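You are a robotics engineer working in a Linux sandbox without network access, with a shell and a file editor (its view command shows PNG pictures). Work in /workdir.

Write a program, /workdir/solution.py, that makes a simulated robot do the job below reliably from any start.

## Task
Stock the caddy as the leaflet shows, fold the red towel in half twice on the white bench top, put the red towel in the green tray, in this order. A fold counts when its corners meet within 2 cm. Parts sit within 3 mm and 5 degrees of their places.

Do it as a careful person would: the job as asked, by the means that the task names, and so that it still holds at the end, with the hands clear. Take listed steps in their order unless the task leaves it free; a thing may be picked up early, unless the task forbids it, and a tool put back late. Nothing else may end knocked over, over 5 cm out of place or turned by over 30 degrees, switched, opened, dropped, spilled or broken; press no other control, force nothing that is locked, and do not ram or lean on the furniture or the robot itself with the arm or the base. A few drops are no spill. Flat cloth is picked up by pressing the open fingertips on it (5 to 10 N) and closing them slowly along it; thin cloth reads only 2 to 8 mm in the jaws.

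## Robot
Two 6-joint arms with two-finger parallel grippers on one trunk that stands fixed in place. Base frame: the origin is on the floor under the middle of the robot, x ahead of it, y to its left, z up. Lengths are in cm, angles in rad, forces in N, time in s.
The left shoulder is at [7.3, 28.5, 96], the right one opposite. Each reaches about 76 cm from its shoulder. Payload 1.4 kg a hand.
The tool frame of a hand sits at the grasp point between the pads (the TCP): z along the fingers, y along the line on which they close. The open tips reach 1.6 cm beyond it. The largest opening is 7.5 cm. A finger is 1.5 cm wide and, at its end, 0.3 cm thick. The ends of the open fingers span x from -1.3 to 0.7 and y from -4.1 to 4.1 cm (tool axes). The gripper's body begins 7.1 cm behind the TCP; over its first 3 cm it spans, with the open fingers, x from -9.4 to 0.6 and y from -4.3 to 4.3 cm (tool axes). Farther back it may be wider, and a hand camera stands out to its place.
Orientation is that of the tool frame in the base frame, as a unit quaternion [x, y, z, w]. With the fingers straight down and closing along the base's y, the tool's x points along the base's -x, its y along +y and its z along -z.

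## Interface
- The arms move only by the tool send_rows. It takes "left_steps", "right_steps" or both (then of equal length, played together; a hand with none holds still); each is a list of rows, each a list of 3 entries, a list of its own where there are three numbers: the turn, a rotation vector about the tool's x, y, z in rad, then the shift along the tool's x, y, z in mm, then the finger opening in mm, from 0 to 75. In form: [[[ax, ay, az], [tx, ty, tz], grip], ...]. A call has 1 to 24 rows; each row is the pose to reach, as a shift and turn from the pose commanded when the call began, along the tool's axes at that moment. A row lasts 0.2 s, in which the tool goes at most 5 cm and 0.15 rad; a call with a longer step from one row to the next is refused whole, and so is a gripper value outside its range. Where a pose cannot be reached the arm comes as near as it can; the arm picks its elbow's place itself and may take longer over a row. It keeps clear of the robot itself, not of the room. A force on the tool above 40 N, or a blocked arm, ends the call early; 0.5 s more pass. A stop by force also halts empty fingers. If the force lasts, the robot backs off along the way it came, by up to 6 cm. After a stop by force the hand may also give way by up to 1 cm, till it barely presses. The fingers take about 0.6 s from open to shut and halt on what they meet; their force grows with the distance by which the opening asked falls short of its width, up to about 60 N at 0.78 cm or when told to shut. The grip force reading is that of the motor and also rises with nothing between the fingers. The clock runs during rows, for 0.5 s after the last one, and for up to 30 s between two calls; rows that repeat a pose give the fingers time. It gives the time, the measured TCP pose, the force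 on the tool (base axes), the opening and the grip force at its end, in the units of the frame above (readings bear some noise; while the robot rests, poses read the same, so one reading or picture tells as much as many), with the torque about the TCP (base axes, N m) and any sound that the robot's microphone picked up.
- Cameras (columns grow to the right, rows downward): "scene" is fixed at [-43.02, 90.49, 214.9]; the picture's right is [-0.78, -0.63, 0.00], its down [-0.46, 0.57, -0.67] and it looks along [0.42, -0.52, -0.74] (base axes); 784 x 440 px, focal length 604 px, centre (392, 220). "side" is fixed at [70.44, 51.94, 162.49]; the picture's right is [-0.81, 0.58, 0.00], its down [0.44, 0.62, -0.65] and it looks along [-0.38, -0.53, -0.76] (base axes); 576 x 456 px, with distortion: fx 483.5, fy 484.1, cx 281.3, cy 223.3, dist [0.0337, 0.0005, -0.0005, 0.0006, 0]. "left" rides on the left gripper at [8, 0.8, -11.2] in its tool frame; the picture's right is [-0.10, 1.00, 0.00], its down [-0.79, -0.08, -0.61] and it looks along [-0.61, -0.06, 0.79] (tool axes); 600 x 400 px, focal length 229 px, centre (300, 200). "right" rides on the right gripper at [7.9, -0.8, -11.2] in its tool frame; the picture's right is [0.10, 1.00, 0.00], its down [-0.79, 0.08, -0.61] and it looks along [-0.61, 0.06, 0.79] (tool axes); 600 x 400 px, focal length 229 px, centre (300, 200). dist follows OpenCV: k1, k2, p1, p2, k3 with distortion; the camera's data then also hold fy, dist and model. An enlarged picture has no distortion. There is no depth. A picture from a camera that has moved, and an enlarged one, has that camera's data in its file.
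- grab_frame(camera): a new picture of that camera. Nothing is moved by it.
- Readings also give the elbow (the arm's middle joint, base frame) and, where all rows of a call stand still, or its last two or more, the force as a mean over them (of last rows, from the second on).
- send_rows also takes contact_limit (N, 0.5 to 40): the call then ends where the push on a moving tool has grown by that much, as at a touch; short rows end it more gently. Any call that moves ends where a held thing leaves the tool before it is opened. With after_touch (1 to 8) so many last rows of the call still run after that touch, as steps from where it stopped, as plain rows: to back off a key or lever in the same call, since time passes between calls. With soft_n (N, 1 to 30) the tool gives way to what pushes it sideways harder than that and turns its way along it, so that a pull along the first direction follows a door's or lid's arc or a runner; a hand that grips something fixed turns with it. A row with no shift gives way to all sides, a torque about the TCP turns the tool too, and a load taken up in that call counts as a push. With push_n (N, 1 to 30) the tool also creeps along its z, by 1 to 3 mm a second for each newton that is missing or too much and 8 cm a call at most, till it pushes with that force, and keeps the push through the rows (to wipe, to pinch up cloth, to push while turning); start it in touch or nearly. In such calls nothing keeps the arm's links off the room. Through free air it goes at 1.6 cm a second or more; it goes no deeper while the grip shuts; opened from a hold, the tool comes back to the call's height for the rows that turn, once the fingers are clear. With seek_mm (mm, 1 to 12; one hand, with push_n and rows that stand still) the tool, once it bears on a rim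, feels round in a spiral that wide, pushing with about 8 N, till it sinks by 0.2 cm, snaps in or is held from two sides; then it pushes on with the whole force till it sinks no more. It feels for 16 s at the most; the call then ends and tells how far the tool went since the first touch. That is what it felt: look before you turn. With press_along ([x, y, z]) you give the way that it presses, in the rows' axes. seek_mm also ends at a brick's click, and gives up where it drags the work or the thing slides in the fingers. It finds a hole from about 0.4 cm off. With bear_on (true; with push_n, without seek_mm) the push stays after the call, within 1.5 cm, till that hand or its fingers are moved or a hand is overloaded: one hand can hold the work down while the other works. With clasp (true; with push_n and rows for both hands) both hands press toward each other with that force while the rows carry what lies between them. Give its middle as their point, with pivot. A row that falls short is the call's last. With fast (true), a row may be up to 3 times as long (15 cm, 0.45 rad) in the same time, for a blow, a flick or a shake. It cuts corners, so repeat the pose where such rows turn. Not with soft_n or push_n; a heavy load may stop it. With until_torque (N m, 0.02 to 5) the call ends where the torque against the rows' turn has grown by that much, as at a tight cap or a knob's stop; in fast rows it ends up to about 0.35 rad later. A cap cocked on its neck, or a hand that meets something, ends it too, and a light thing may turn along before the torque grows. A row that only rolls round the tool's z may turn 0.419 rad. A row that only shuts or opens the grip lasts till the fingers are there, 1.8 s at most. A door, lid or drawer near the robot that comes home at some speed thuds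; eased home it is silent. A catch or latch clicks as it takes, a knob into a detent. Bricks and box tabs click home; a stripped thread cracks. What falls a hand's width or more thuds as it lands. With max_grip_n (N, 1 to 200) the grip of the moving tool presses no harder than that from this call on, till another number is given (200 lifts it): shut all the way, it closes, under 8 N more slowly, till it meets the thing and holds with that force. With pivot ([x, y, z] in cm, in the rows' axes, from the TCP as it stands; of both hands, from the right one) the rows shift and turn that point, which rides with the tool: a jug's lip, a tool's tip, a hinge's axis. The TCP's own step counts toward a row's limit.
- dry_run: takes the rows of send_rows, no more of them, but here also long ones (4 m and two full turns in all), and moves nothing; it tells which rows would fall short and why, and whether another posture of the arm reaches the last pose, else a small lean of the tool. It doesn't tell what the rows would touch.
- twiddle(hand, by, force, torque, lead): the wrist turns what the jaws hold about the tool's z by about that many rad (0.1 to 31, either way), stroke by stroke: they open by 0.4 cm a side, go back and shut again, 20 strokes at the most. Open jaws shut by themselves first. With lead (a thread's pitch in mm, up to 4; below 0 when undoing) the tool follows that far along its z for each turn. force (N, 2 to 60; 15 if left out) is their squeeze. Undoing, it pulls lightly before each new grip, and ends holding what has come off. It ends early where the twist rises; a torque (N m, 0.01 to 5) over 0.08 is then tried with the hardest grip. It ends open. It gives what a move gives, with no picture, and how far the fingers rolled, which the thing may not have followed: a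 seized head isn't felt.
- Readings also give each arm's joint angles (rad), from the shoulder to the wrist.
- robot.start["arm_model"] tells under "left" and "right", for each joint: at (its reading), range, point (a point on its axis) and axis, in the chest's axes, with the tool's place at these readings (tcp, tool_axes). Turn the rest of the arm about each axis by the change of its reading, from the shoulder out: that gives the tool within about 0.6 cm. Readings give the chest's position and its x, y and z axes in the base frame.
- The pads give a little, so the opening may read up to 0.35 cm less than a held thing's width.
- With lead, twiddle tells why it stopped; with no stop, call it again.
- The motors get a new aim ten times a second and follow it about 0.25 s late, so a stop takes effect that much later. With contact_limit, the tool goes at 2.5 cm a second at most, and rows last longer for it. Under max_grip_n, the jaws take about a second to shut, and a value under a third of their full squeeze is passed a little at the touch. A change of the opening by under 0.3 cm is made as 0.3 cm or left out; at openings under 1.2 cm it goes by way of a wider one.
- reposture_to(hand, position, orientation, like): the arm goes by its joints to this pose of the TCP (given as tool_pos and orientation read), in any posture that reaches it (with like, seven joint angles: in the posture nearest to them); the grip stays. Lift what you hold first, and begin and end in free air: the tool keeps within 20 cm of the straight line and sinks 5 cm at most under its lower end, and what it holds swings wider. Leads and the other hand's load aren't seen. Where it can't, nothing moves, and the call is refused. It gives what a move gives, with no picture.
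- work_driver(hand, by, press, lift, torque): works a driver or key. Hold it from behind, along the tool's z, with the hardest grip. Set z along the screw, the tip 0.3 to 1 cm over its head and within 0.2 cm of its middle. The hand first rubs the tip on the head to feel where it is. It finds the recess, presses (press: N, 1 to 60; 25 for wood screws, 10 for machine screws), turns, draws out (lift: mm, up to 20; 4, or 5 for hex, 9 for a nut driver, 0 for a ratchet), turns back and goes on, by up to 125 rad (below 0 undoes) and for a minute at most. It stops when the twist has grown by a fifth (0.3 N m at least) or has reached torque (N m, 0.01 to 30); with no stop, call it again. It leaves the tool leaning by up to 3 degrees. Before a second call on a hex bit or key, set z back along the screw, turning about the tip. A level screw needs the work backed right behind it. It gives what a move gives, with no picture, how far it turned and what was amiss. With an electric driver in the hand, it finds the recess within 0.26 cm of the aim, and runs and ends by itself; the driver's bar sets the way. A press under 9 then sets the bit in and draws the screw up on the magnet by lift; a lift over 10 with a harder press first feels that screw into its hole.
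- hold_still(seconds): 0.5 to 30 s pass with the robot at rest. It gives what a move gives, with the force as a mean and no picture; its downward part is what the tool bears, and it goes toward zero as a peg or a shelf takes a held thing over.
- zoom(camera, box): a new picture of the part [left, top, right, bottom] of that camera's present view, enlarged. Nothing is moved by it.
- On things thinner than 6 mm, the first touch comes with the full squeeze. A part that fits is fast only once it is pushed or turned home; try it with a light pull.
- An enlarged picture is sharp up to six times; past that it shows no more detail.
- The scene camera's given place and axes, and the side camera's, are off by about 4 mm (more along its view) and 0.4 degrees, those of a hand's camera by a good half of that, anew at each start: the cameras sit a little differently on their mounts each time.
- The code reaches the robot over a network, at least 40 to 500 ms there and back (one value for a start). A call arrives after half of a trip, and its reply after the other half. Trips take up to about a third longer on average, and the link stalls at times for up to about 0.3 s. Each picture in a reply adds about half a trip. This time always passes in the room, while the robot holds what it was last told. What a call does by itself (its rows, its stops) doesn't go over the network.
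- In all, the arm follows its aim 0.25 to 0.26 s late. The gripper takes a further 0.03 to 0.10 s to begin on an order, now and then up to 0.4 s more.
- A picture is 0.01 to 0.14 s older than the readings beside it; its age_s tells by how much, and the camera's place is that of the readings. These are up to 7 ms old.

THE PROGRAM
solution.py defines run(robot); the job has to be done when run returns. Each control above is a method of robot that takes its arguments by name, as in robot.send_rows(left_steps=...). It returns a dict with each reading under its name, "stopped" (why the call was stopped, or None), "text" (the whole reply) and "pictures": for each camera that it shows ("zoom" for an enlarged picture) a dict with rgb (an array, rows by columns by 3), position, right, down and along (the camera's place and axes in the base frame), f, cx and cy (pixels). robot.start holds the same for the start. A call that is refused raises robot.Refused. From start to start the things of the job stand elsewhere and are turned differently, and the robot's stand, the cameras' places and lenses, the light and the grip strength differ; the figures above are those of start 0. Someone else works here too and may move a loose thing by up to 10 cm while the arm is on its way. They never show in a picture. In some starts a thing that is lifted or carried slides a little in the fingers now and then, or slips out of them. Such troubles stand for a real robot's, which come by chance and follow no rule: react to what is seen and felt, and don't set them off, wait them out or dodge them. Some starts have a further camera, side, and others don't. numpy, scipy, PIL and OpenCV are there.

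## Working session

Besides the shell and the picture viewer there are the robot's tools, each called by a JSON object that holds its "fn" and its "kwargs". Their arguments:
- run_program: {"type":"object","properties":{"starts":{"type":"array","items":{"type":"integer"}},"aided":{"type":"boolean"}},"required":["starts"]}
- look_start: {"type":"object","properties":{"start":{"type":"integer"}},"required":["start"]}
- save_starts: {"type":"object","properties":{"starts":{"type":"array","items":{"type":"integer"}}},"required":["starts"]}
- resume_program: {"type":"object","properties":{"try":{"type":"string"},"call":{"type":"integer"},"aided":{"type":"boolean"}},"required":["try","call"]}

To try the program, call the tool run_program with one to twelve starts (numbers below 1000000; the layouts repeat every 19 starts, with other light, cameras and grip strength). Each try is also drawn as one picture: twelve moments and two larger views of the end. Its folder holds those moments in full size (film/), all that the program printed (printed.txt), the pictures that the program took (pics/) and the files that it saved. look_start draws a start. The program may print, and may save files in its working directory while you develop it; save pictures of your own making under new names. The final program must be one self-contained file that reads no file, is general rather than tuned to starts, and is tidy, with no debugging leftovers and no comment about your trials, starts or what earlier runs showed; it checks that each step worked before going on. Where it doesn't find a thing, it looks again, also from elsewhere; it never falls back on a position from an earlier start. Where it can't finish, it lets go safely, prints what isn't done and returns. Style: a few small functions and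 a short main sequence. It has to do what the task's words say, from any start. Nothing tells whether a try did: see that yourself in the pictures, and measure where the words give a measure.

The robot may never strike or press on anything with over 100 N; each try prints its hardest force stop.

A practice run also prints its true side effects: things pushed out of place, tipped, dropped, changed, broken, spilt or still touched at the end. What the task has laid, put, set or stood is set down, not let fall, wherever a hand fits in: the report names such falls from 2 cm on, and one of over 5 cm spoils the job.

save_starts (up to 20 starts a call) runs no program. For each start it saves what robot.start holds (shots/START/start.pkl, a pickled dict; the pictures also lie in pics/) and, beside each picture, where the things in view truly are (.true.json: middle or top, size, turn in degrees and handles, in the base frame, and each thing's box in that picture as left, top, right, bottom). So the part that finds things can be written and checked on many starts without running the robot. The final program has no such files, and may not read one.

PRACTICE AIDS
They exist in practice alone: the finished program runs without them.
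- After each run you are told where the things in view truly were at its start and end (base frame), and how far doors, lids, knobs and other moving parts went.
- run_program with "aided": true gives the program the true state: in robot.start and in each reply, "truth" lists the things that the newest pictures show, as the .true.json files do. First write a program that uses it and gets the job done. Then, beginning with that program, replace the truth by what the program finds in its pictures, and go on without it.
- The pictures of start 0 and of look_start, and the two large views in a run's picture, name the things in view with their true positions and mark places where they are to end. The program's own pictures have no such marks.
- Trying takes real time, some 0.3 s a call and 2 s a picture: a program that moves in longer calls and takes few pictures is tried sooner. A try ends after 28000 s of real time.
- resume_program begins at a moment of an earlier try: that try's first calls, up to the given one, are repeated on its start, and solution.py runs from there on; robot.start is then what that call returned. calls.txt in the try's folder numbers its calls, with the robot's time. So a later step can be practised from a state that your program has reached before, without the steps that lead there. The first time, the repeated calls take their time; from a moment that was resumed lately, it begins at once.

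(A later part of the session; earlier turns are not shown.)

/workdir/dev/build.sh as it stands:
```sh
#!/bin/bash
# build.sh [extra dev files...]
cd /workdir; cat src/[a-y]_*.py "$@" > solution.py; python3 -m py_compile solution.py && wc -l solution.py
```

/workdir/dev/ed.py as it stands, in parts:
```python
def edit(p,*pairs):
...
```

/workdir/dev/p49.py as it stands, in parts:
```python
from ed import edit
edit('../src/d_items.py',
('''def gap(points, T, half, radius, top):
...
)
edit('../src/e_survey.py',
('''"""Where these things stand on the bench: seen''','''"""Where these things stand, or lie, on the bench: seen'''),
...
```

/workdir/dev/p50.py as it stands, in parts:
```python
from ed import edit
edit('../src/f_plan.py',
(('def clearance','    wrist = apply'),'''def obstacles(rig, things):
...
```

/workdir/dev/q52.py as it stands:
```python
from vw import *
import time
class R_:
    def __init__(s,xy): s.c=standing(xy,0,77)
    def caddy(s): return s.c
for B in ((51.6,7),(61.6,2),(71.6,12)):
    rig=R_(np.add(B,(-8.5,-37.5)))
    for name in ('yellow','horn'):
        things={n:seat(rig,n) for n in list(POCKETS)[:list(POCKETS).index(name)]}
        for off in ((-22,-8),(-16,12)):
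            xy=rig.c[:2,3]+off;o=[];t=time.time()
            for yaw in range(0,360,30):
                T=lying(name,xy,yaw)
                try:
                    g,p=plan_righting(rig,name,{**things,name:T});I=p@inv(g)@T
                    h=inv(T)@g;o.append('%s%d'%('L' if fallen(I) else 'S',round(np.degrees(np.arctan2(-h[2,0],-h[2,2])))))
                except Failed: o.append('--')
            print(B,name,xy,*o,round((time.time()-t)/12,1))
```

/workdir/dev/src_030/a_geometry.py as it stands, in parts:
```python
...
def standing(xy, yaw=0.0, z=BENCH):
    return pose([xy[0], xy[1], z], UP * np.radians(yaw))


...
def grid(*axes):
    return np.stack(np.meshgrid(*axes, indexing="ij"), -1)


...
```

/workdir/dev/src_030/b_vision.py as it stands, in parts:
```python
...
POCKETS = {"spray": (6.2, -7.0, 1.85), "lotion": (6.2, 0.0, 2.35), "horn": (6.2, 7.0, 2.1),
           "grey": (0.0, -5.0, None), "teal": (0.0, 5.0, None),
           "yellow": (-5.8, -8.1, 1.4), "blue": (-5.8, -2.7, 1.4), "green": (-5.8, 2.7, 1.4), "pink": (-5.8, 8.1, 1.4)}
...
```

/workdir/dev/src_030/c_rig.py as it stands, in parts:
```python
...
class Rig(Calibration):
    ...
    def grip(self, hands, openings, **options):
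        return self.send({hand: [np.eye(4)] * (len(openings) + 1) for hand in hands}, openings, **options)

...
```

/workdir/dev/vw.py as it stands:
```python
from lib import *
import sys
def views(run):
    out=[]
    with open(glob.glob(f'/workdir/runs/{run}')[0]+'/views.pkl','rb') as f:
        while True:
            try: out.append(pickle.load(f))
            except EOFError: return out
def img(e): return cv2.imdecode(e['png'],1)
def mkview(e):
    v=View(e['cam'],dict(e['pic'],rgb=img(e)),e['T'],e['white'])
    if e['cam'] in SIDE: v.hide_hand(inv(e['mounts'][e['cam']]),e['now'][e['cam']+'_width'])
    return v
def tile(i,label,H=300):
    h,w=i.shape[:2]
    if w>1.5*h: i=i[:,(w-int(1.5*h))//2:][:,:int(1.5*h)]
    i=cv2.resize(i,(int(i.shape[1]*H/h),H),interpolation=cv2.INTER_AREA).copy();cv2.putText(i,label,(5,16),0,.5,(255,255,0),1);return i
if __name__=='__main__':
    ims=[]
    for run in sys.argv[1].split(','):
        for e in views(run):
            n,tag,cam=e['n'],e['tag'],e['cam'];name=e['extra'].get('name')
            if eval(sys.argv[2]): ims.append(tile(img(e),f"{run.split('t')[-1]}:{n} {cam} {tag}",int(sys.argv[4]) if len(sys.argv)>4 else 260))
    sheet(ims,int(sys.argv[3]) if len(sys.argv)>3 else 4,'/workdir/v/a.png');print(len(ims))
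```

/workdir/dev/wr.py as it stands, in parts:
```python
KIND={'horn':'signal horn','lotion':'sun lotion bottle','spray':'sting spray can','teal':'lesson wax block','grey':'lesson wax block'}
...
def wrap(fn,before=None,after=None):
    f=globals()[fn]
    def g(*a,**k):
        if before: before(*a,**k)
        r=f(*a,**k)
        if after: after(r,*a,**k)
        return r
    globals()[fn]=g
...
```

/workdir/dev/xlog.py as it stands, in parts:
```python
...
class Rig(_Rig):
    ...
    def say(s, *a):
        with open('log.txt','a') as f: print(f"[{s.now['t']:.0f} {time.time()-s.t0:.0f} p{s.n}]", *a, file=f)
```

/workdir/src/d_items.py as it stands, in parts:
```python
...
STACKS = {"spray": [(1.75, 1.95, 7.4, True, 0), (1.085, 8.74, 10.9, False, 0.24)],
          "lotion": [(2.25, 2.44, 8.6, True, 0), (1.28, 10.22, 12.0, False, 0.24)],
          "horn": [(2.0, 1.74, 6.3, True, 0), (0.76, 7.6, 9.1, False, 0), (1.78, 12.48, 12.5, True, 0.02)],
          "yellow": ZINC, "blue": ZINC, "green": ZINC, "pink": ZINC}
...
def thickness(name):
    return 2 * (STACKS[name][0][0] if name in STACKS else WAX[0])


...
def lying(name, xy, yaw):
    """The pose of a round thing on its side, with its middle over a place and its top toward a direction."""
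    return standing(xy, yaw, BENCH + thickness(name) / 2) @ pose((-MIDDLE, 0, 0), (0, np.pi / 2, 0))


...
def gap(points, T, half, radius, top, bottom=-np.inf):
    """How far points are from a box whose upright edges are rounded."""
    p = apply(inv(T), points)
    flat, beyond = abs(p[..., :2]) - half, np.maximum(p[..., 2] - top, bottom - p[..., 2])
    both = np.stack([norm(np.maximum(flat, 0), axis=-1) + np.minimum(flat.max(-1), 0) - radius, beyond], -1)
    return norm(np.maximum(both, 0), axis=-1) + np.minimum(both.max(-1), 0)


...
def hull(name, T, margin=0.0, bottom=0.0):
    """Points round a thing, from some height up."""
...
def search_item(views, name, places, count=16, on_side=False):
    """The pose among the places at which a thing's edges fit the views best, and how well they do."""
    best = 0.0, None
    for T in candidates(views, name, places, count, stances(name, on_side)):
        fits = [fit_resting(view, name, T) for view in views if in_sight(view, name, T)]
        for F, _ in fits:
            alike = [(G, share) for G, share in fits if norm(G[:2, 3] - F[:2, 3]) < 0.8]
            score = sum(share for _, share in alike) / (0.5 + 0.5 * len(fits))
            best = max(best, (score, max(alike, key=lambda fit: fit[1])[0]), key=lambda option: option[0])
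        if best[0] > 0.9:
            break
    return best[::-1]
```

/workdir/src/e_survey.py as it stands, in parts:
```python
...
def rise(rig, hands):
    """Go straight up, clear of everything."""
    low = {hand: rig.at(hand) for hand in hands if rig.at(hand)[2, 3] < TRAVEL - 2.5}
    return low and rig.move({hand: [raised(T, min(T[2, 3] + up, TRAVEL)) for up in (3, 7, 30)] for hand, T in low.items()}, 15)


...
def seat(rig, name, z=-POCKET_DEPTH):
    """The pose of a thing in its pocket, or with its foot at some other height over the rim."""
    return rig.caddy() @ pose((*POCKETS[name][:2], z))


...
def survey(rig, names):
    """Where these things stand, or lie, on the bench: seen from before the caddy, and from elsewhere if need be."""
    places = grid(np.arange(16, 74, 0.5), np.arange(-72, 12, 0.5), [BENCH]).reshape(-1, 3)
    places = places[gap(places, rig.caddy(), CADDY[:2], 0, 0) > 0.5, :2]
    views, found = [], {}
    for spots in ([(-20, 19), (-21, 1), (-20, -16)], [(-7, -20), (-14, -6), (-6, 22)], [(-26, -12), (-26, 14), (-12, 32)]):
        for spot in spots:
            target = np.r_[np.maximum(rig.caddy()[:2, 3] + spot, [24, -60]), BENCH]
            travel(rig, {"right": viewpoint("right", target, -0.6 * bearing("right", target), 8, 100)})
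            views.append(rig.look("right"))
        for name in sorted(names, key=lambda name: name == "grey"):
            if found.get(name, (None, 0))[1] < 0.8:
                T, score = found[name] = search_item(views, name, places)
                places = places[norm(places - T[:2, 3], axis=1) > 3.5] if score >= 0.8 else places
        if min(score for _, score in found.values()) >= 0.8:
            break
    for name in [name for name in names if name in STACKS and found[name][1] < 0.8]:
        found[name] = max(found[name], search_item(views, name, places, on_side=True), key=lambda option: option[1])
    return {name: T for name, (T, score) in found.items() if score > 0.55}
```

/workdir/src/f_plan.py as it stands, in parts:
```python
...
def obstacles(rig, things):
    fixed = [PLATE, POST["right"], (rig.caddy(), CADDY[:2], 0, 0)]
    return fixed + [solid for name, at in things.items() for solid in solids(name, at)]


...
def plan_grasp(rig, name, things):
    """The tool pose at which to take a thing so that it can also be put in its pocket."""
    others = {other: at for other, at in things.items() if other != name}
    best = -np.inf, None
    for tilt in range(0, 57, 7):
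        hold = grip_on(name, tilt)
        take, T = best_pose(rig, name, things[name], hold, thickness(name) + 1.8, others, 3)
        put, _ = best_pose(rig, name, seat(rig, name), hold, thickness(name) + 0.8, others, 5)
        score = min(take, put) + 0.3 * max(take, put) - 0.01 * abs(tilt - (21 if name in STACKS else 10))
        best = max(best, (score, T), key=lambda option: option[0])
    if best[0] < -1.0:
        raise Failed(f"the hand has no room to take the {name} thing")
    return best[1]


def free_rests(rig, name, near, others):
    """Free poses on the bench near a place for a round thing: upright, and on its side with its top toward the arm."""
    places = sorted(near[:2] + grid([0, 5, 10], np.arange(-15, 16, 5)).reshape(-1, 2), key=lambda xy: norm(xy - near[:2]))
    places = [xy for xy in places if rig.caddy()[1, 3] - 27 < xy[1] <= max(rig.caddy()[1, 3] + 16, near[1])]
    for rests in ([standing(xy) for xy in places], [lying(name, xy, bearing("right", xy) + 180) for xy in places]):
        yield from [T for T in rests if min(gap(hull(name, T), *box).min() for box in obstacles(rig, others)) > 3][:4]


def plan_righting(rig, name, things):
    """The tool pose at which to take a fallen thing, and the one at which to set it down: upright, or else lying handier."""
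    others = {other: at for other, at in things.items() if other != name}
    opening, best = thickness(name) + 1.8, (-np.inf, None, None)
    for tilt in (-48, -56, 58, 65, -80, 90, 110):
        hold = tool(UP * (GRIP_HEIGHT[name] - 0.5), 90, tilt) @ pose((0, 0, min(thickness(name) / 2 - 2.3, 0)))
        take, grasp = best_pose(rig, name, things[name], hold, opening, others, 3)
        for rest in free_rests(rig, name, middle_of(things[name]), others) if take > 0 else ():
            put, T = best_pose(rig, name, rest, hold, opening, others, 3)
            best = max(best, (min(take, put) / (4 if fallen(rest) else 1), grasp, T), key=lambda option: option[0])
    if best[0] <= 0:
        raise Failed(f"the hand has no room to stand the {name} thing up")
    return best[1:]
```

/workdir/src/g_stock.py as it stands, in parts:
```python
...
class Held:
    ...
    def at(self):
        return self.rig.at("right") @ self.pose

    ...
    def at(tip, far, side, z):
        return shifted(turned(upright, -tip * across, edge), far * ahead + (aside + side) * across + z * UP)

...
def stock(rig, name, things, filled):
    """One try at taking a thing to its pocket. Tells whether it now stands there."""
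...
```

```bash
cd /workdir/dev; cat > p51.py <<'EOF'
from ed import edit
edit('../src/f_plan.py',
(('def free_rests','def plan_righting'),'''def free_rests(rig, name, near, others):
    """Free poses on the bench near a place for a round thing: upright, and lying across."""
    places = np.maximum(near[:2], (28, -np.inf)) + grid([0, 5, 10], np.arange(-15, 16, 5)).reshape(-1, 2)
    places = [xy for xy in places if rig.caddy()[1, 3] - 27 < xy[1] <= max(rig.caddy()[1, 3] + 16, near[1])]
    places.sort(key=lambda xy: norm(xy - near[:2]))
    for yaw in (None, 90, -90):
        rests = [lying(name, xy, yaw) if yaw else standing(xy) for xy in places]
        yield from [T for T in rests if min(gap(hull(name, T), *box).min() for box in obstacles(rig, others)) > 3][:3]


'''),
("(-48, -56, 58, 65, -80, 90, 110)","(-48, -56, 58, 65, -80, -95, -110, 80, 95, 110, 125)"),
)
edit('../src/d_items.py',
('''        if best[0] > 0.9:
            break
    return best[::-1]
''','''        if best[0] > 0.9:
            break
    return best[::-1]


def search_either_way(views, name, places):
    """The same, but a round thing that is not plainly seen standing may be found on its side."""
    T, score = search_item(views, name, places)
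    on_side = search_item(views, name, places, on_side=True) if name in STACKS and score < 1 else (None, 0)
    return on_side if on_side[1] > max(score, 0.9) else (T, score)
'''))
edit('../src/e_survey.py',
('''    for name in [name for name in names if name in STACKS and found[name][1] < 0.8]:
        found[name] = max(found[name], search_item(views, name, places, on_side=True), key=lambda option: option[1])
''',''),
("found[name] = search_item(views, name, places)","found[name] = search_either_way(views, name, places)"))
EOF
PYTHONPATH=. python3 p51.py; sed -i "s/for name in ('yellow','horn')/for name in ('yellow',)/; s/((-22,-8),(-16,12))/((-22,-8),(-16,12),(-17,-20),(-5,20))/" q52.py; time python3 q52.py
```

```text
(51.6, 7) yellow [ 21.1 -38.5] S65 S65 S58 L-95 L-110 L-110 L-110 L-110 L-110 L95 S58 S65 1.2
(51.6, 7) yellow [ 27.1 -18.5] L80 S65 S58 S58 S-56 L-95 L-95 L-95 L-110 S-56 S-56 L80 1.5
(51.6, 7) yellow [ 26.1 -50.5] S58 L80 S-56 S-56 L-80 L-95 S-56 S-56 L110 L110 L110 S58 1.4
(51.6, 7) yellow [ 38.1 -10.5] L80 L80 L80 S58 S65 S-56 S-48 S-48 S-56 S-56 L-110 L95 1.7
(61.6, 2) yellow [ 31.1 -43.5] S65 L80 S58 S-56 S-56 L-110 L-110 S-56 S58 S58 S58 L80 2.2
(61.6, 2) yellow [ 37.1 -23.5] L80 S65 S58 S58 S58 S-56 S-48 S-48 S-56 S65 L95 L80 1.9
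(61.6, 2) yellow [ 36.1 -55.5] L80 L80 S-56 S-48 S-48 S-48 S-48 S-56 L95 L110 L95 L80 1.3
(61.6, 2) yellow [ 48.1 -15.5] L95 L95 L80 S65 S65 S-48 S-48 S-48 S-56 S-56 L95 L95 1.3
(71.6, 12) yellow [ 41.1 -33.5] S65 L80 S58 S65 S-56 S-48 S-48 S-48 S-56 S58 S58 L80 2.1
(71.6, 12) yellow [ 47.1 -13.5] L95 L95 L80 S65 S65 S-48 S-48 S-48 S-48 S-56 S-56 L80 1.6
(71.6, 12) yellow [ 46.1 -45.5] L95 L95 S-56 S-48 S-48 S-48 S-48 S-48 L-110 L95 L95 L95 1.5
(71.6, 12) yellow [58.1 -5.5] L110 L125 L110 L-95 -- S-48 S-48 S-48 S-56 S-56 -- L110 0.6
real	3m40.853s
user	3m38.887s
sys	0m0.122s
```

```bash
cd /workdir/dev; cat > x6.py <<'EOF'
def variant(i): return {}
_dropped=set()
_sight0=sight
def sight(rig,held,filled):
    if held.name not in _dropped:
        _dropped.add(held.name);rig.say('DROP',held.name,held.at()[:3,3]);rig.grip(['right'],[thickness(held.name)+1.5]*5);return False
    return _sight0(rig,held,filled)
def tpose(rig,name):
    tr=[t for t in rig.now.get('truth') or [] if t['name']==KIND.get(name,'face zinc stick')];return [(t['centre'],t['tilt']) for t in tr if t['tilt']>5 or name in KIND]
wrap('stand_up',lambda rig,name,things:rig.say('  true',tpose(rig,name)))
def stock_caddy(rig):
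    things, filled = survey(rig, list(POCKETS)), []
    for name in ('spray','lotion','horn','yellow','blue'):
        ok=False
        for k in range(6):
            try: ok=name in things and stock(rig, name, things, filled)
            except Failed as e: rig.say('FAIL',name,e);k=9
            if ok: break
            rise(rig, ["right"]);rig.opening["right"] = 7.5
            things = {**survey(rig, [other for other in POCKETS if other not in filled]), **{other: things[other] for other in filled}}
            if name not in things or k==9: break
        rig.say('RESULT',name,ok,tpose(rig,name))
        if ok: things[name] = seat(rig, name);filled.append(name)
def finish_towel(rig): pass
EOF
cd ..; dev/build.sh dev/xlog.py dev/tab.py dev/wr.py dev/e12.py dev/x6.py
```

```text
1984 solution.py
```

{"fn": "run_program", "kwargs": {"starts": [226,227,211,210,219,224], "aided": true}}

```text
start 226: the program ran to its end; ended at 854 s after 548 calls; force stops 0; side effects: kit spray was dropped, not set down; kit lotion was dropped, not set down; kit horn was dropped, not set down; picture: runs/031_start226/film.png
truly, at the start (base frame, cm): signal horn middle [35.2, -17.7, 80.2], turned -174.0 degrees; sun lotion bottle middle [38.5, -33.1, 80.0], turned 54.0 degrees; sting spray can middle [29.7, -41.1, 79.4], turned 66.0 degrees; lesson wax block middle [31.2, -61.4, 76.7], turned -56.0 degrees; lesson wax block middle [38.1, -50.7, 76.7], turned -170.0 degrees; face zinc stick middle [31.3, -31.1, 77.5], turned 13.0 degrees; face zinc stick middle [38.9, -59.4, 77.5], turned -51.0 degrees; face zinc stick middle [41.7, -17.2, 77.5], turned -68.0 degrees; face zinc stick middle [29.2, -18.4, 77.5], turned 169.0 degrees; red towel middle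 [43.0, -0.4, 76.0], its own corners [[32.6, 4.9, 74.3], [47.3, 4.3, 74.3], [57.7, -2.6, 75.5], [33.1, -12.4, 74.3]], 34% lying open; white bench top top [61.6, 2.0, 74.0], turned -90.0 degrees; green tray top [44.6, 38.0, 74.4], turned -90.0 degrees; lesson caddy middle [53.1, -35.5, 75.5], turned -90.0 degrees
truly, at the end (base frame, cm): signal horn middle [38.5, -18.4, 76.0], turned 71.0 degrees; sun lotion bottle middle [37.3, -37.8, 80.0], turned -87.0 degrees; sting spray can middle [59.2, -42.6, 80.2], turned 102.0 degrees; lesson wax block middle [31.2, -61.4, 76.7], turned -56.0 degrees; lesson wax block middle [38.1, -50.7, 76.7], turned -170.0 degrees; face zinc stick middle [28.6, -30.9, 77.5], turned 26.0 degrees; face zinc stick middle [38.9, -59.4, 77.5], turned -51.0 degrees; face zinc stick middle [47.2, -38.3, 78.3], turned 97.0 degrees; face zinc stick middle [31.1, -38.4, 75.3], turned 53.0 degrees; red towel middle [43.0, -0.4, 76.0], its own corners [[32.6, 4.9, 74.3], [47.3, 4.3, 74.3], [57.7, -2.6, 75.5], [33.1, -12.4, 74.3]], 34% lying open; white bench top top [61.6, 2.0, 74.0], turned -90.0 degrees; green tray top [44.6, 38.0, 74.4], turned -90.0 degrees; green tray middle [44.6, 38.0, 76.0], turned -90.0 degrees; lesson caddy middle [53.1, -35.5, 75.5], turned -90.0 degrees
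Done: the caddy is stocked and the towel lies folded in the tray.

start 227: the program ran to its end; ended at 803 s after 465 calls; force stops 0; side effects: kit horn was dropped, not set down; kit lotion was dropped, not set down; kit spray was dropped, not set down; picture: runs/031_start227/film.png
truly, at the start (base frame, cm): signal horn middle [35.5, -13.9, 80.2], turned 36.0 degrees; sun lotion bottle middle [28.3, -29.0, 80.0], turned -43.0 degrees; sting spray can middle [19.9, -27.5, 79.4], turned 101.0 degrees; lesson wax block middle [21.9, -47.6, 76.7], turned -13.0 degrees; lesson wax block middle [39.0, -49.3, 76.7], turned -134.0 degrees; face zinc stick middle [25.2, -20.4, 77.5], turned 116.0 degrees; face zinc stick middle [23.0, -56.3, 77.5], turned -60.0 degrees; face zinc stick middle [28.0, -41.5, 77.5], turned 35.0 degrees; face zinc stick middle [21.7, -15.3, 77.5], turned 23.0 degrees; red towel middle [34.1, 9.0, 75.9], its own corners [[22.1, 9.0, 74.3], [36.6, 13.9, 74.3], [48.4, 10.4, 76.9], [27.1, -5.3, 74.3]], 34% lying open; white bench top top [51.6, 7.0, 74.0], turned -90.0 degrees; green tray top [34.6, 43.0, 74.4], turned -90.0 degrees; lesson caddy middle [43.1, -30.5, 75.5], turned -90.0 degrees
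truly, at the end (base frame, cm): signal horn middle [28.0, -21.7, 77.4], turned 83.0 degrees; sun lotion bottle middle [26.1, -26.8, 76.3], turned 91.0 degrees; sting spray can middle [48.4, -36.9, 78.6], turned 93.0 degrees; lesson wax block middle [21.9, -47.6, 76.7], turned -13.0 degrees; lesson wax block middle [39.0, -49.3, 76.7], turned -134.0 degrees; face zinc stick middle [25.2, -20.1, 77.5], turned 116.0 degrees; face zinc stick middle [23.0, -56.3, 77.5], turned -60.0 degrees; face zinc stick middle [30.4, -35.1, 75.3], turned 148.0 degrees; face zinc stick middle [20.1, -35.0, 75.3], turned -105.0 degrees; red towel middle [34.1, 9.0, 75.9], its own corners [[22.1, 9.0, 74.3], [36.6, 13.9, 74.3], [48.4, 10.4, 76.9], [27.1, -5.3, 74.3]], 34% lying open; white bench top top [51.6, 7.0, 74.0], turned -90.0 degrees; green tray top [34.6, 43.0, 74.4], turned -90.0 degrees; green tray middle [34.6, 43.0, 76.0], turned -90.0 degrees; lesson caddy middle [43.1, -30.5, 75.5], turned -90.0 degrees
Done: the caddy is stocked and the towel lies folded in the tray.

start 211: the program ran to its end; ended at 744 s after 438 calls; force stops 0; side effects: kit zinc yellow on the floor; kit lotion was dropped, not set down; kit horn was dropped, not set down; kit spray was dropped, not set down; picture: runs/031_start211/film.png
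truly, at the start (base frame, cm): signal horn middle [48.0, -41.0, 80.2], turned -2.0 degrees; sun lotion bottle middle [49.1, -34.8, 80.0], turned -102.0 degrees; sting spray can middle [47.1, -13.6, 79.4], turned 85.0 degrees; lesson wax block middle [39.2, -48.1, 76.7], turned -73.0 degrees; lesson wax block middle [39.2, -31.9, 76.7], turned -6.0 degrees; face zinc stick middle [62.1, -49.0, 77.5], turned -98.0 degrees; face zinc stick middle [55.6, -39.8, 77.5], turned -78.0 degrees; face zinc stick middle [45.9, -5.2, 77.5], turned 143.0 degrees; face zinc stick middle [49.4, -23.3, 77.5], turned 12.0 degrees; red towel middle [55.2, 14.5, 75.9], its own corners [[46.8, 23.9, 74.3], [59.9, 18.4, 74.3], [68.4, 6.9, 76.8], [41.1, 3.7, 74.3]], 37% lying open; white bench top top [71.6, 12.0, 74.0], turned -90.0 degrees; green tray top [54.6, 48.0, 74.4], turned -90.0 degrees
truly, at the end (base frame, cm): signal horn middle [62.5, 4.8, 76.3], turned -101.0 degrees; sun lotion bottle middle [69.2, -25.6, 80.8], turned 154.0 degrees; sting spray can middle [46.3, -30.9, 75.7], turned 84.0 degrees; lesson wax block middle [39.2, -48.1, 76.7], turned -73.0 degrees; lesson wax block middle [39.1, -32.2, 76.7], turned -10.0 degrees; face zinc stick middle [62.1, -49.0, 77.5], turned -98.0 degrees; face zinc stick middle [55.6, -39.8, 77.5], turned -78.0 degrees; face zinc stick middle [57.0, -28.1, 78.3], turned -21.0 degrees; face zinc stick middle [-31.9, -74.9, 1.3], turned 71.0 degrees; red towel middle [55.2, 14.5, 75.8], its own corners [[46.8, 23.9, 74.3], [59.9, 18.4, 74.3], [68.5, 6.7, 76.4], [41.1, 3.7, 74.3]], 37% lying open; white bench top top [71.6, 12.0, 74.0], turned -90.0 degrees; green tray top [54.6, 48.0, 74.4], turned -90.0 degrees; green tray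 middle [54.6, 48.0, 76.0], turned -90.0 degrees
Done: the caddy is stocked and the towel lies folded in the tray.

start 210: the program ran to its end; ended at 632 s after 340 calls; force stops 0; side effects: kit spray was dropped, not set down; kit lotion was dropped, not set down; kit horn was dropped, not set down; picture: runs/031_start210/film.png
truly, at the start (base frame, cm): signal horn middle [31.9, -45.5, 80.2], turned -39.0 degrees; sun lotion bottle middle [21.0, -13.1, 80.0], turned 42.0 degrees; sting spray can middle [34.0, -18.1, 79.4], turned -81.0 degrees; lesson wax block middle [27.1, -26.3, 76.7], turned 146.0 degrees; lesson wax block middle [41.7, -40.7, 76.7], turned 179.0 degrees; face zinc stick middle [33.5, -11.1, 77.5], turned -97.0 degrees; face zinc stick middle [28.3, -39.0, 77.5], turned -172.0 degrees; face zinc stick middle [27.7, -13.0, 77.5], turned -64.0 degrees; face zinc stick middle [35.7, -31.1, 77.5], turned -92.0 degrees; red towel middle [42.1, 13.9, 75.9], its own corners [[30.0, 15.1, 74.3], [43.8, 19.6, 74.3], [55.7, 18.1, 77.5], [38.6, -2.9, 74.3]], 35% lying open; white bench top top [56.6, 12.0, 74.0], turned -90.0 degrees; green tray top [39.6, 48.0, 74.4], turned -90.0 degrees; lesson caddy middle [48.1, -25.5, 75.5], turned -90.0 degrees; leaflet middle [77.9, -18.1, 87.3], turned -80.0 degrees
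truly, at the end (base frame, cm): signal horn middle [35.6, -28.5, 78.5], turned -62.0 degrees; sun lotion bottle middle [52.1, -21.7, 79.2], turned 119.0 degrees; sting spray can middle [33.0, -28.4, 75.7], turned -144.0 degrees; lesson wax block middle [26.8, -26.5, 76.7], turned 141.0 degrees; lesson wax block middle [41.7, -40.7, 76.7], turned 179.0 degrees; face zinc stick middle [33.5, -11.1, 77.5], turned -97.0 degrees; face zinc stick middle [27.4, -39.9, 77.5], turned -173.0 degrees; face zinc stick middle [33.0, -36.6, 75.3], turned 179.0 degrees; face zinc stick middle [28.0, -36.4, 75.3], turned 38.0 degrees; red towel middle [42.1, 13.9, 75.9], its own corners [[30.0, 15.1, 74.3], [43.8, 19.6, 74.3], [55.7, 18.1, 77.5], [38.6, -2.9, 74.3]], 35% lying open; white bench top top [56.6, 12.0, 74.0], turned -90.0 degrees; green tray top [39.6, 48.0, 74.4], turned -90.0 degrees; green tray middle [39.6, 48.0, 76.0], turned -90.0 degrees; lesson caddy middle [48.1, -25.5, 75.5], turned -90.0 degrees
Done: the caddy is stocked and the towel lies folded in the tray.

start 219: the program ran to its end; ended at 688 s after 416 calls; force stops 0; side effects: kit zinc yellow on the floor; kit spray was dropped, not set down; kit lotion was dropped, not set down; kit horn was dropped, not set down; picture: runs/031_start219/film.png
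truly, at the start (base frame, cm): signal horn middle [28.8, -60.0, 80.2], turned 28.0 degrees; sun lotion bottle middle [52.1, -59.4, 80.0], turned -19.0 degrees; sting spray can middle [50.1, -20.1, 79.4], turned 22.0 degrees; lesson wax block middle [38.3, -58.1, 76.7], turned 125.0 degrees; lesson wax block middle [40.2, -19.9, 76.7], turned -178.0 degrees; face zinc stick middle [39.7, -37.2, 77.5], turned -103.0 degrees; face zinc stick middle [30.4, -12.8, 77.5], turned 3.0 degrees; face zinc stick middle [37.6, -25.9, 77.5], turned 154.0 degrees; face zinc stick middle [29.7, -37.1, 77.5], turned -138.0 degrees; red towel middle [44.1, 6.2, 75.9], its own corners [[32.1, 8.4, 74.3], [46.2, 11.6, 74.3], [58.4, 8.9, 76.7], [38.8, -9.6, 74.3]], 34% lying open; white bench top top [61.6, 2.0, 74.0], turned -90.0 degrees; green tray top [44.6, 38.0, 74.4], turned -90.0 degrees; lesson caddy middle [53.1, -35.5, 75.5], turned -90.0 degrees; green tray middle [44.6, 38.0, 76.0], turned -90.0 degrees
truly, at the end (base frame, cm): signal horn middle [48.3, -42.9, 79.0], turned 135.0 degrees; sun lotion bottle middle [36.0, -30.5, 76.3], turned -88.0 degrees; sting spray can middle [32.2, -52.8, 75.7], turned -91.0 degrees; lesson wax block middle [38.1, -58.5, 76.7], turned 130.0 degrees; lesson wax block middle [40.2, -19.9, 76.7], turned -178.0 degrees; face zinc stick middle [36.4, -25.6, 75.3], turned -89.0 degrees; face zinc stick middle [30.4, -12.8, 77.5], turned 3.0 degrees; face zinc stick middle [47.1, -38.3, 78.3], turned -144.0 degrees; face zinc stick middle [2.6, -27.4, 1.3], turned -75.0 degrees; red towel middle [44.1, 6.2, 75.9], its own corners [[32.1, 8.4, 74.3], [46.2, 11.6, 74.3], [58.4, 8.9, 76.7], [38.8, -9.6, 74.3]], 34% lying open; white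 bench top top [61.6, 2.0, 74.0], turned -90.0 degrees; green tray top [44.6, 38.0, 74.4], turned -90.0 degrees; green tray middle [44.6, 38.0, 76.0], turned -90.0 degrees; lesson caddy middle [53.1, -35.5, 75.5], turned -90.0 degrees
Done: the caddy is stocked and the towel lies folded in the tray.

start 224: the program ran to its end; ended at 639 s after 415 calls; force stops 0; side effects: kit horn was dropped, not set down; kit lotion was dropped, not set down; kit spray was dropped, not set down; picture: runs/031_start224/film.png
truly, at the start (base frame, cm): signal horn middle [57.0, -63.2, 80.2], turned -17.0 degrees; sun lotion bottle middle [35.2, -32.7, 80.0], turned -14.0 degrees; sting spray can middle [35.7, -14.5, 79.4], turned 152.0 degrees; lesson wax block middle [36.3, -60.8, 76.7], turned 34.0 degrees; lesson wax block middle [36.0, -50.7, 76.7], turned 144.0 degrees; face zinc stick middle [39.8, -26.3, 77.5], turned 78.0 degrees; face zinc stick middle [45.7, -47.6, 77.5], turned -92.0 degrees; face zinc stick middle [54.3, -21.0, 77.5], turned 85.0 degrees; face zinc stick middle [38.9, -39.3, 77.5], turned 140.0 degrees; red towel middle [53.0, 1.1, 75.9], its own corners [[43.6, 9.2, 74.3], [57.8, 4.8, 74.5], [66.7, -5.2, 76.5], [40.0, -9.4, 74.3]], 36% lying open; white bench top top [66.6, -3.0, 74.0], turned -90.0 degrees; green tray top [49.6, 33.0, 74.4], turned -90.0 degrees
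truly, at the end (base frame, cm): signal horn middle [45.0, -25.1, 76.0], turned -117.0 degrees; sun lotion bottle middle [33.6, -37.2, 76.3], turned 20.0 degrees; sting spray can middle [59.4, -45.2, 78.8], turned 81.0 degrees; lesson wax block middle [36.3, -60.8, 76.7], turned 34.0 degrees; lesson wax block middle [36.0, -50.7, 76.7], turned 145.0 degrees; face zinc stick middle [45.6, -19.5, 75.3], turned -4.0 degrees; face zinc stick middle [45.7, -47.6, 77.5], turned -92.0 degrees; face zinc stick middle [43.4, -44.6, 75.3], turned -14.0 degrees; face zinc stick middle [36.3, -47.2, 75.3], turned -110.0 degrees; red towel middle [53.0, 1.1, 75.9], its own corners [[43.6, 9.2, 74.3], [57.8, 4.8, 74.5], [66.7, -5.2, 76.5], [40.0, -9.4, 74.3]], 36% lying open; white bench top top [66.6, -3.0, 74.0], turned -90.0 degrees; green tray top [49.6, 33.0, 74.4], turned -90.0 degrees; green tray middle [49.6, 33.0, 76.0], turned -90.0 degrees; lesson caddy middle [58.8, -40.8, 75.5], turned -92.0 degrees
Done: the caddy is stocked and the towel lies folded in the tray.
```

```bash
cd /workdir/runs; for d in 031_*; do echo "== $d"; grep -E "STANDUP|  true|close_on|PUTDOWN|FAIL|RESULT|LOOKAGAIN|BLOCKED|STOP" $d/log.txt | sed -E 's/^\[[0-9]+ [0-9]+ (p[0-9]+)\]/\1/; s/the hand has no room to/noroom/' | cut -c1-125; done
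```

```text
== 031_start210
p25   true [([33.5, -28.0, 75.8], 90)]
p25 STANDUP spray [ 32.67 -28.31  75.75] 128
p26 LOOKAGAIN spray [-0.09 -0.16]
p26 FAIL spray noroom stand the spray thing up
p29 RESULT spray False [([33.5, -28.0, 75.8], 90)]
p31 STOP stopped in row 7 (right hand): the held thing left the tool; the commanded pose is now the measured one
p45 RESULT lotion False [([52.1, -21.7, 79.2], 90)]
p58 LOOKAGAIN horn None
p69 LOOKAGAIN horn None
p80 LOOKAGAIN horn None
p91 LOOKAGAIN horn None
p102 LOOKAGAIN horn None
p111 RESULT horn False [([35.6, -28.5, 78.5], 97)]
p111   true [([28.6, -35.8, 75.3], 90)]
p111 STANDUP yellow [ 26.36 -35.02  75.3 ] 148
p112 LOOKAGAIN yellow [-0.05 -0.22]
p112 FAIL yellow noroom stand the yellow thing up
p121 RESULT yellow False [([28.6, -35.8, 75.3], 90)]
p132   true [([33.0, -36.6, 75.3], 90), ([28.0, -36.4, 75.3], 90)]
p132 STANDUP blue [ 31.74 -36.56  75.3 ] 89
p133 LOOKAGAIN blue [0.21 8.36]
p133 FAIL blue noroom stand the blue thing up
p142 RESULT blue False [([33.0, -36.6, 75.3], 90), ([28.0, -36.4, 75.3], 90)]
== 031_start211
p25   true [([46.8, -28.9, 75.8], 90)]
p25 STANDUP spray [ 47.19 -28.94  75.75] 151
p26 LOOKAGAIN spray [-0.02 -0.  ]
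p26 FAIL spray noroom stand the spray thing up
p32 RESULT spray False [([46.8, -28.9, 75.8], 90)]
p40   true [([45.0, -21.3, 76.3], 90)]
p40 STANDUP lotion [ 45.93 -21.23  76.25] 168
p41 LOOKAGAIN lotion [ 0.04 -0.04]
p41   close_on True 4.43 [ 43.78 -20.8   76.29] [ 0.66 -0.14 -0.74] [-0.04  0.04 -0.03] 0.2
p41 PUTDOWN lotion [ 45.94 -21.22  81.23] [ 0.48 -0.57 -0.67]
p52 RESULT lotion True [([69.2, -25.6, 80.8], 0)]
p65 LOOKAGAIN horn None
p76 LOOKAGAIN horn None
p87 LOOKAGAIN horn None
p98 LOOKAGAIN horn None
p109 LOOKAGAIN horn None
p118 RESULT horn False [([62.5, 4.8, 76.3], 91)]
p127 RESULT yellow False [([-31.9, -74.9, 1.3], 90)]
p138   true [([45.4, -20.8, 75.3], 90), ([-31.9, -74.9, 1.3], 90)]
p138 STANDUP blue [ 45.44 -20.68  75.3 ] -83
p139 LOOKAGAIN blue [-0.08 -0.01]
p139   close_on True 2.45 [ 45.56 -21.74  76.13] [-0.08  0.55 -0.83] [-0.2   0.18 -0.14] 0.2
p139 PUTDOWN blue [ 45.27 -19.87  80.06] [ 0.14 -0.82 -0.56]
p153 RESULT blue True [([57.0, -28.1, 78.3], 180), ([-31.9, -74.9, 1.3], 90)]
== 031_start219
p30 LOOKAGAIN spray [-0.15  0.04]
p38 LOOKAGAIN spray None
p49 LOOKAGAIN spray None
p57 LOOKAGAIN spray [-0.02  0.1 ]
p66   true [([38.7, -40.0, 76.9], 111)]
p66 STANDUP spray [ 39.3  -39.82  75.75] 171
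p67 LOOKAGAIN spray [-0.35 -0.3 ]
p67 FAIL spray noroom stand the spray thing up
p76 RESULT spray False [([38.7, -40.0, 76.9], 111)]
p87   true [([36.4, -31.3, 76.2], 90)]
p87 STANDUP lotion [ 35.53 -31.25  76.25] 0
p88 LOOKAGAIN lotion [11.64  0.36]
p88 FAIL lotion noroom stand the lotion thing up
p97 RESULT lotion False [([36.4, -31.3, 76.2], 90)]
p108 RESULT horn False [([45.0, -41.0, 79.0], 90)]
p117 RESULT yellow False [([36.5, -27.8, 75.3], 90), ([2.6, -27.4, 1.3], 90)]
p128   true [([36.4, -25.6, 75.3], 90), ([35.1, -36.0, 75.3], 90), ([2.6, -27.4, 1.3], 90)]
p128 STANDUP blue [ 33.61 -35.3   75.3 ] 166
p129 LOOKAGAIN blue [-7.11  1.72]
p129   close_on True 2.33 [ 36.81 -36.37  76.27] [-0.13  0.21 -0.97] [ 0.8  -0.56  0.66] 2.0
p129 PUTDOWN blue [ 36.2  -40.36  76.28] [ 0.   -0.17 -0.98]
p138   true [([36.4, -25.6, 75.3], 90), ([36.6, -43.8, 75.3], 90), ([2.6, -27.4, 1.3], 90)]
p138 STANDUP blue [ 36.42 -42.1   75.3 ] 90
p139 LOOKAGAIN blue [ 0.02 -0.17]
p139   close_on True 2.45 [ 36.47 -41.21  76.13] [-0.   -0.56 -0.83] [-0.15  0.01 -0.22] 0.4
p139 PUTDOWN blue [ 35.84 -37.8   80.06] [ 0.64  0.53 -0.56]
p152 BLOCKED sight lower_in g
p156 RESULT blue True [([36.4, -25.6, 75.3], 90), ([2.6, -27.4, 1.3], 90)]
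== 031_start224
p25 RESULT spray False [([58.9, -45.0, 78.8], 90)]
p36   true [([40.9, -34.5, 76.3], 90)]
p36 STANDUP lotion [ 41.24 -33.92  76.25] 110
p37 LOOKAGAIN lotion None
p46   true [([40.9, -34.5, 76.3], 90)]
p46 STANDUP lotion [ 41.14 -33.74  76.25] 110
p47 LOOKAGAIN lotion None
p56   true [([40.9, -34.5, 76.3], 90)]
p56 STANDUP lotion [ 41.22 -33.98  76.25] 110
p57 LOOKAGAIN lotion [-3.59  9.44]
p57 FAIL lotion noroom stand the lotion thing up
p66 RESULT lotion False [([40.9, -34.5, 76.3], 90)]
p77   true [([42.9, -25.0, 76.0], 90)]
p77 STANDUP horn [ 44.54 -25.74  76.  ] 151
p78 LOOKAGAIN horn [0.05 0.27]
p78 FAIL horn noroom stand the horn thing up
p87 RESULT horn False [([42.9, -25.0, 76.0], 90)]
p98   true [([42.2, -19.6, 75.3], 90), ([36.3, -47.2, 75.3], 90)]
p98 STANDUP yellow [ 35.69 -46.7   75.3 ] 161
p99 LOOKAGAIN yellow [-0.15 -0.09]
p99 FAIL yellow noroom stand the yellow thing up
p108 RESULT yellow False [([42.2, -19.6, 75.3], 90), ([36.3, -47.2, 75.3], 90)]
p119   true [([42.2, -19.6, 75.3], 90), ([44.9, -38.5, 75.3], 90), ([36.3, -47.2, 75.3], 90)]
p119 STANDUP blue [ 44.18 -38.95  75.3 ] -165
p120 LOOKAGAIN blue [-0.01  0.05]
p120   close_on True 2.44 [ 43.52 -39.06  76.28] [ 0.17  0.04 -0.98] [ 0.31 -0.16  0.25] 0.8
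p120 PUTDOWN blue [ 44.17 -39.56  76.28] [-0.    0.17 -0.98]
p129   true [([42.2, -19.6, 75.3], 90), ([43.3, -37.9, 75.3], 90), ([36.3, -47.2, 75.3], 90)]
p129 STANDUP blue [ 43.96 -39.15  75.3 ] -91
p130 LOOKAGAIN blue [-0.28 -0.04]
p130   close_on True 2.44 [ 43.99 -39.34  76.24] [ 0.01 -0.34 -0.94] [-0.15  0.04 -0.12] 0.1
p130 PUTDOWN blue [ 43.99 -39.34  76.24] [-0.   -0.34 -0.94]
p139   true [([42.2, -19.6, 75.3], 90), ([43.8, -37.8, 75.3], 90), ([36.3, -47.2, 75.3], 90)]
p139 STANDUP blue [ 44.35 -39.27  75.3 ] -91
p140 LOOKAGAIN blue [ 0.01 -8.26]
p140   close_on True 2.48 [ 44.4  -36.47  76.13] [ 0.01 -0.56 -0.83] [-0.23 -0.11 -0.15] 0.6
p140 PUTDOWN blue [ 44.26 -36.71  80.06] [ 0.14 -0.82 -0.56]
p149   true [([45.6, -19.5, 75.3], 90), ([43.4, -44.6, 75.3], 90), ([36.3, -47.2, 75.3], 90)]
p149 STANDUP blue [ 43.93 -44.75  75.3 ] -104
p150 LOOKAGAIN blue [ 0.05 -0.18]
p150 FAIL blue noroom stand the blue thing up
p159 RESULT blue False [([45.6, -19.5, 75.3], 90), ([43.4, -44.6, 75.3], 90), ([36.3, -47.2, 75.3], 90)]
== 031_start226
p22   true [([34.0, -39.7, 75.8], 90)]
p22 STANDUP spray [ 33.77 -39.6   75.75] -142
p23 LOOKAGAIN spray [0.08 0.11]
p23   close_on True 3.42 [ 32.72 -40.31  76.22] [ 0.42  0.32 -0.85] [-0.11  0.2  -0.08] 0.7
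p23 PUTDOWN spray [ 33.39 -39.63  80.39] [ 0.8   0.29 -0.53]
p35 RESULT spray True [([59.2, -42.6, 80.2], 0)]
p46   true [([37.1, -31.2, 76.3], 90)]
p46 STANDUP lotion [ 36.1  -30.76  76.25] -14
p47 LOOKAGAIN lotion None
p53   true [([37.1, -31.2, 76.3], 90)]
p53 STANDUP lotion [ 36.24 -30.66  76.25] -11
p54 LOOKAGAIN lotion [-0.21 -0.26]
p54   close_on True 4.41 [ 38.17 -31.41  76.3 ] [ 0.09 -0.02 -1.  ] [-0.15 -0.04 -0.2 ] 0.4
p54 PUTDOWN lotion [ 36.02 -38.16  76.3 ] [-0.   -0.09 -1.  ]
p60   true [([36.7, -36.6, 76.3], 90)]
p60 STANDUP lotion [ 36.01 -36.02  76.25] -90
p61 LOOKAGAIN lotion [0.25 0.7 ]
p61   close_on True 4.41 [ 36.21 -37.52  76.3 ] [-0.   -0.09 -1.  ] [ 0.02  0.05 -0.11] 0.4
p61 PUTDOWN lotion [ 36.23 -37.52  76.3 ] [-0.   -0.09 -1.  ]
p64   true [([36.9, -36.6, 76.2], 90)]
p64 STANDUP lotion [ 36.49 -35.28  76.25] -91
p65 LOOKAGAIN lotion [-0.08 -0.6 ]
p65   close_on True 4.41 [ 36.49 -38.08  76.3 ] [ 0.   -0.09 -1.  ] [-0.24 -0.05 -0.13] 0.5
p65 PUTDOWN lotion [ 36.49 -38.08  76.3 ] [-0.   -0.09 -1.  ]
p71   true [([37.0, -36.7, 76.2], 90)]
p71 STANDUP lotion [ 36.57 -37.72  76.25] 90
p72 LOOKAGAIN lotion [-0.02 -0.04]
p72   close_on True 4.38 [ 36.56 -35.54  76.3 ] [ 0.   -0.42 -0.91] [-0.12 -0.14 -0.06] 0.4
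p72 PUTDOWN lotion [ 36.53 -37.79  81.22] [ 0.78  0.45 -0.42]
p75 RESULT lotion False [([37.3, -37.8, 80.0], 0)]
p88 LOOKAGAIN horn None
p99 LOOKAGAIN horn None
p110 LOOKAGAIN horn None
p121 LOOKAGAIN horn None
p132 LOOKAGAIN horn None
p141 RESULT horn False [([38.3, -19.1, 76.0], 90)]
p152   true [([31.1, -38.4, 75.3], 90)]
p152 STANDUP yellow [ 29.69 -37.18  75.3 ] 144
p153 LOOKAGAIN yellow [-0.28 -0.55]
p153 FAIL yellow noroom stand the yellow thing up
p162 RESULT yellow False [([31.1, -38.4, 75.3], 90)]
p173   true [([38.1, -31.0, 75.3], 90), ([31.1, -38.4, 75.3], 90)]
p173 STANDUP blue [ 37.6  -31.27  75.3 ] -81
p174 LOOKAGAIN blue [ 1.54 -8.16]
p174   close_on True 2.46 [ 37.29 -28.53  76.13] [ 0.09 -0.55 -0.83] [-0.1  -0.06 -0.17] 0.3
p174 PUTDOWN blue [ 36.94 -28.94  80.06] [ 0.53 -0.64 -0.56]
p188 RESULT blue True [([31.1, -38.4, 75.3], 90)]
== 031_start227
p25 RESULT spray False [([48.4, -36.9, 78.6], 96)]
p36   true [([26.2, -30.8, 76.3], 90)]
p36 STANDUP lotion [ 27.36 -31.03  76.25] -178
p37 LOOKAGAIN lotion [-0.09  0.14]
p37 FAIL lotion noroom stand the lotion thing up
p46 RESULT lotion False [([26.2, -30.8, 76.3], 90)]
p59 LOOKAGAIN horn None
p70 LOOKAGAIN horn None
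p81 LOOKAGAIN horn None
p92 LOOKAGAIN horn None
p103 LOOKAGAIN horn None
p112 RESULT horn False [([28.0, -21.7, 77.4], 106)]
p125 LOOKAGAIN yellow None
p134   true [([20.1, -35.0, 75.3], 90)]
p134 STANDUP yellow [ 20.09 -35.1   75.3 ] 166
p135 LOOKAGAIN yellow None
p146 LOOKAGAIN yellow None
p157 LOOKAGAIN yellow None
p168 LOOKAGAIN yellow None
p177 RESULT yellow False [([20.1, -35.0, 75.3], 90)]
p188   true [([30.4, -35.1, 75.3], 90), ([20.1, -35.0, 75.3], 90)]
p188 STANDUP blue [ 29.91 -36.49  75.3 ] -123
p189 LOOKAGAIN blue [-0.04  0.07]
p189 FAIL blue noroom stand the blue thing up
p198 RESULT blue False [([30.4, -35.1, 75.3], 90), ([20.1, -35.0, 75.3], 90)]
```

```bash
cd /workdir/dev; python3 vw.py 031_start210,031_start211,031_start219,031_start224,031_start226,031_start227 "tag=='standup' and n not in (46,119,129,64,60)" 7 180
```

```text
24
```

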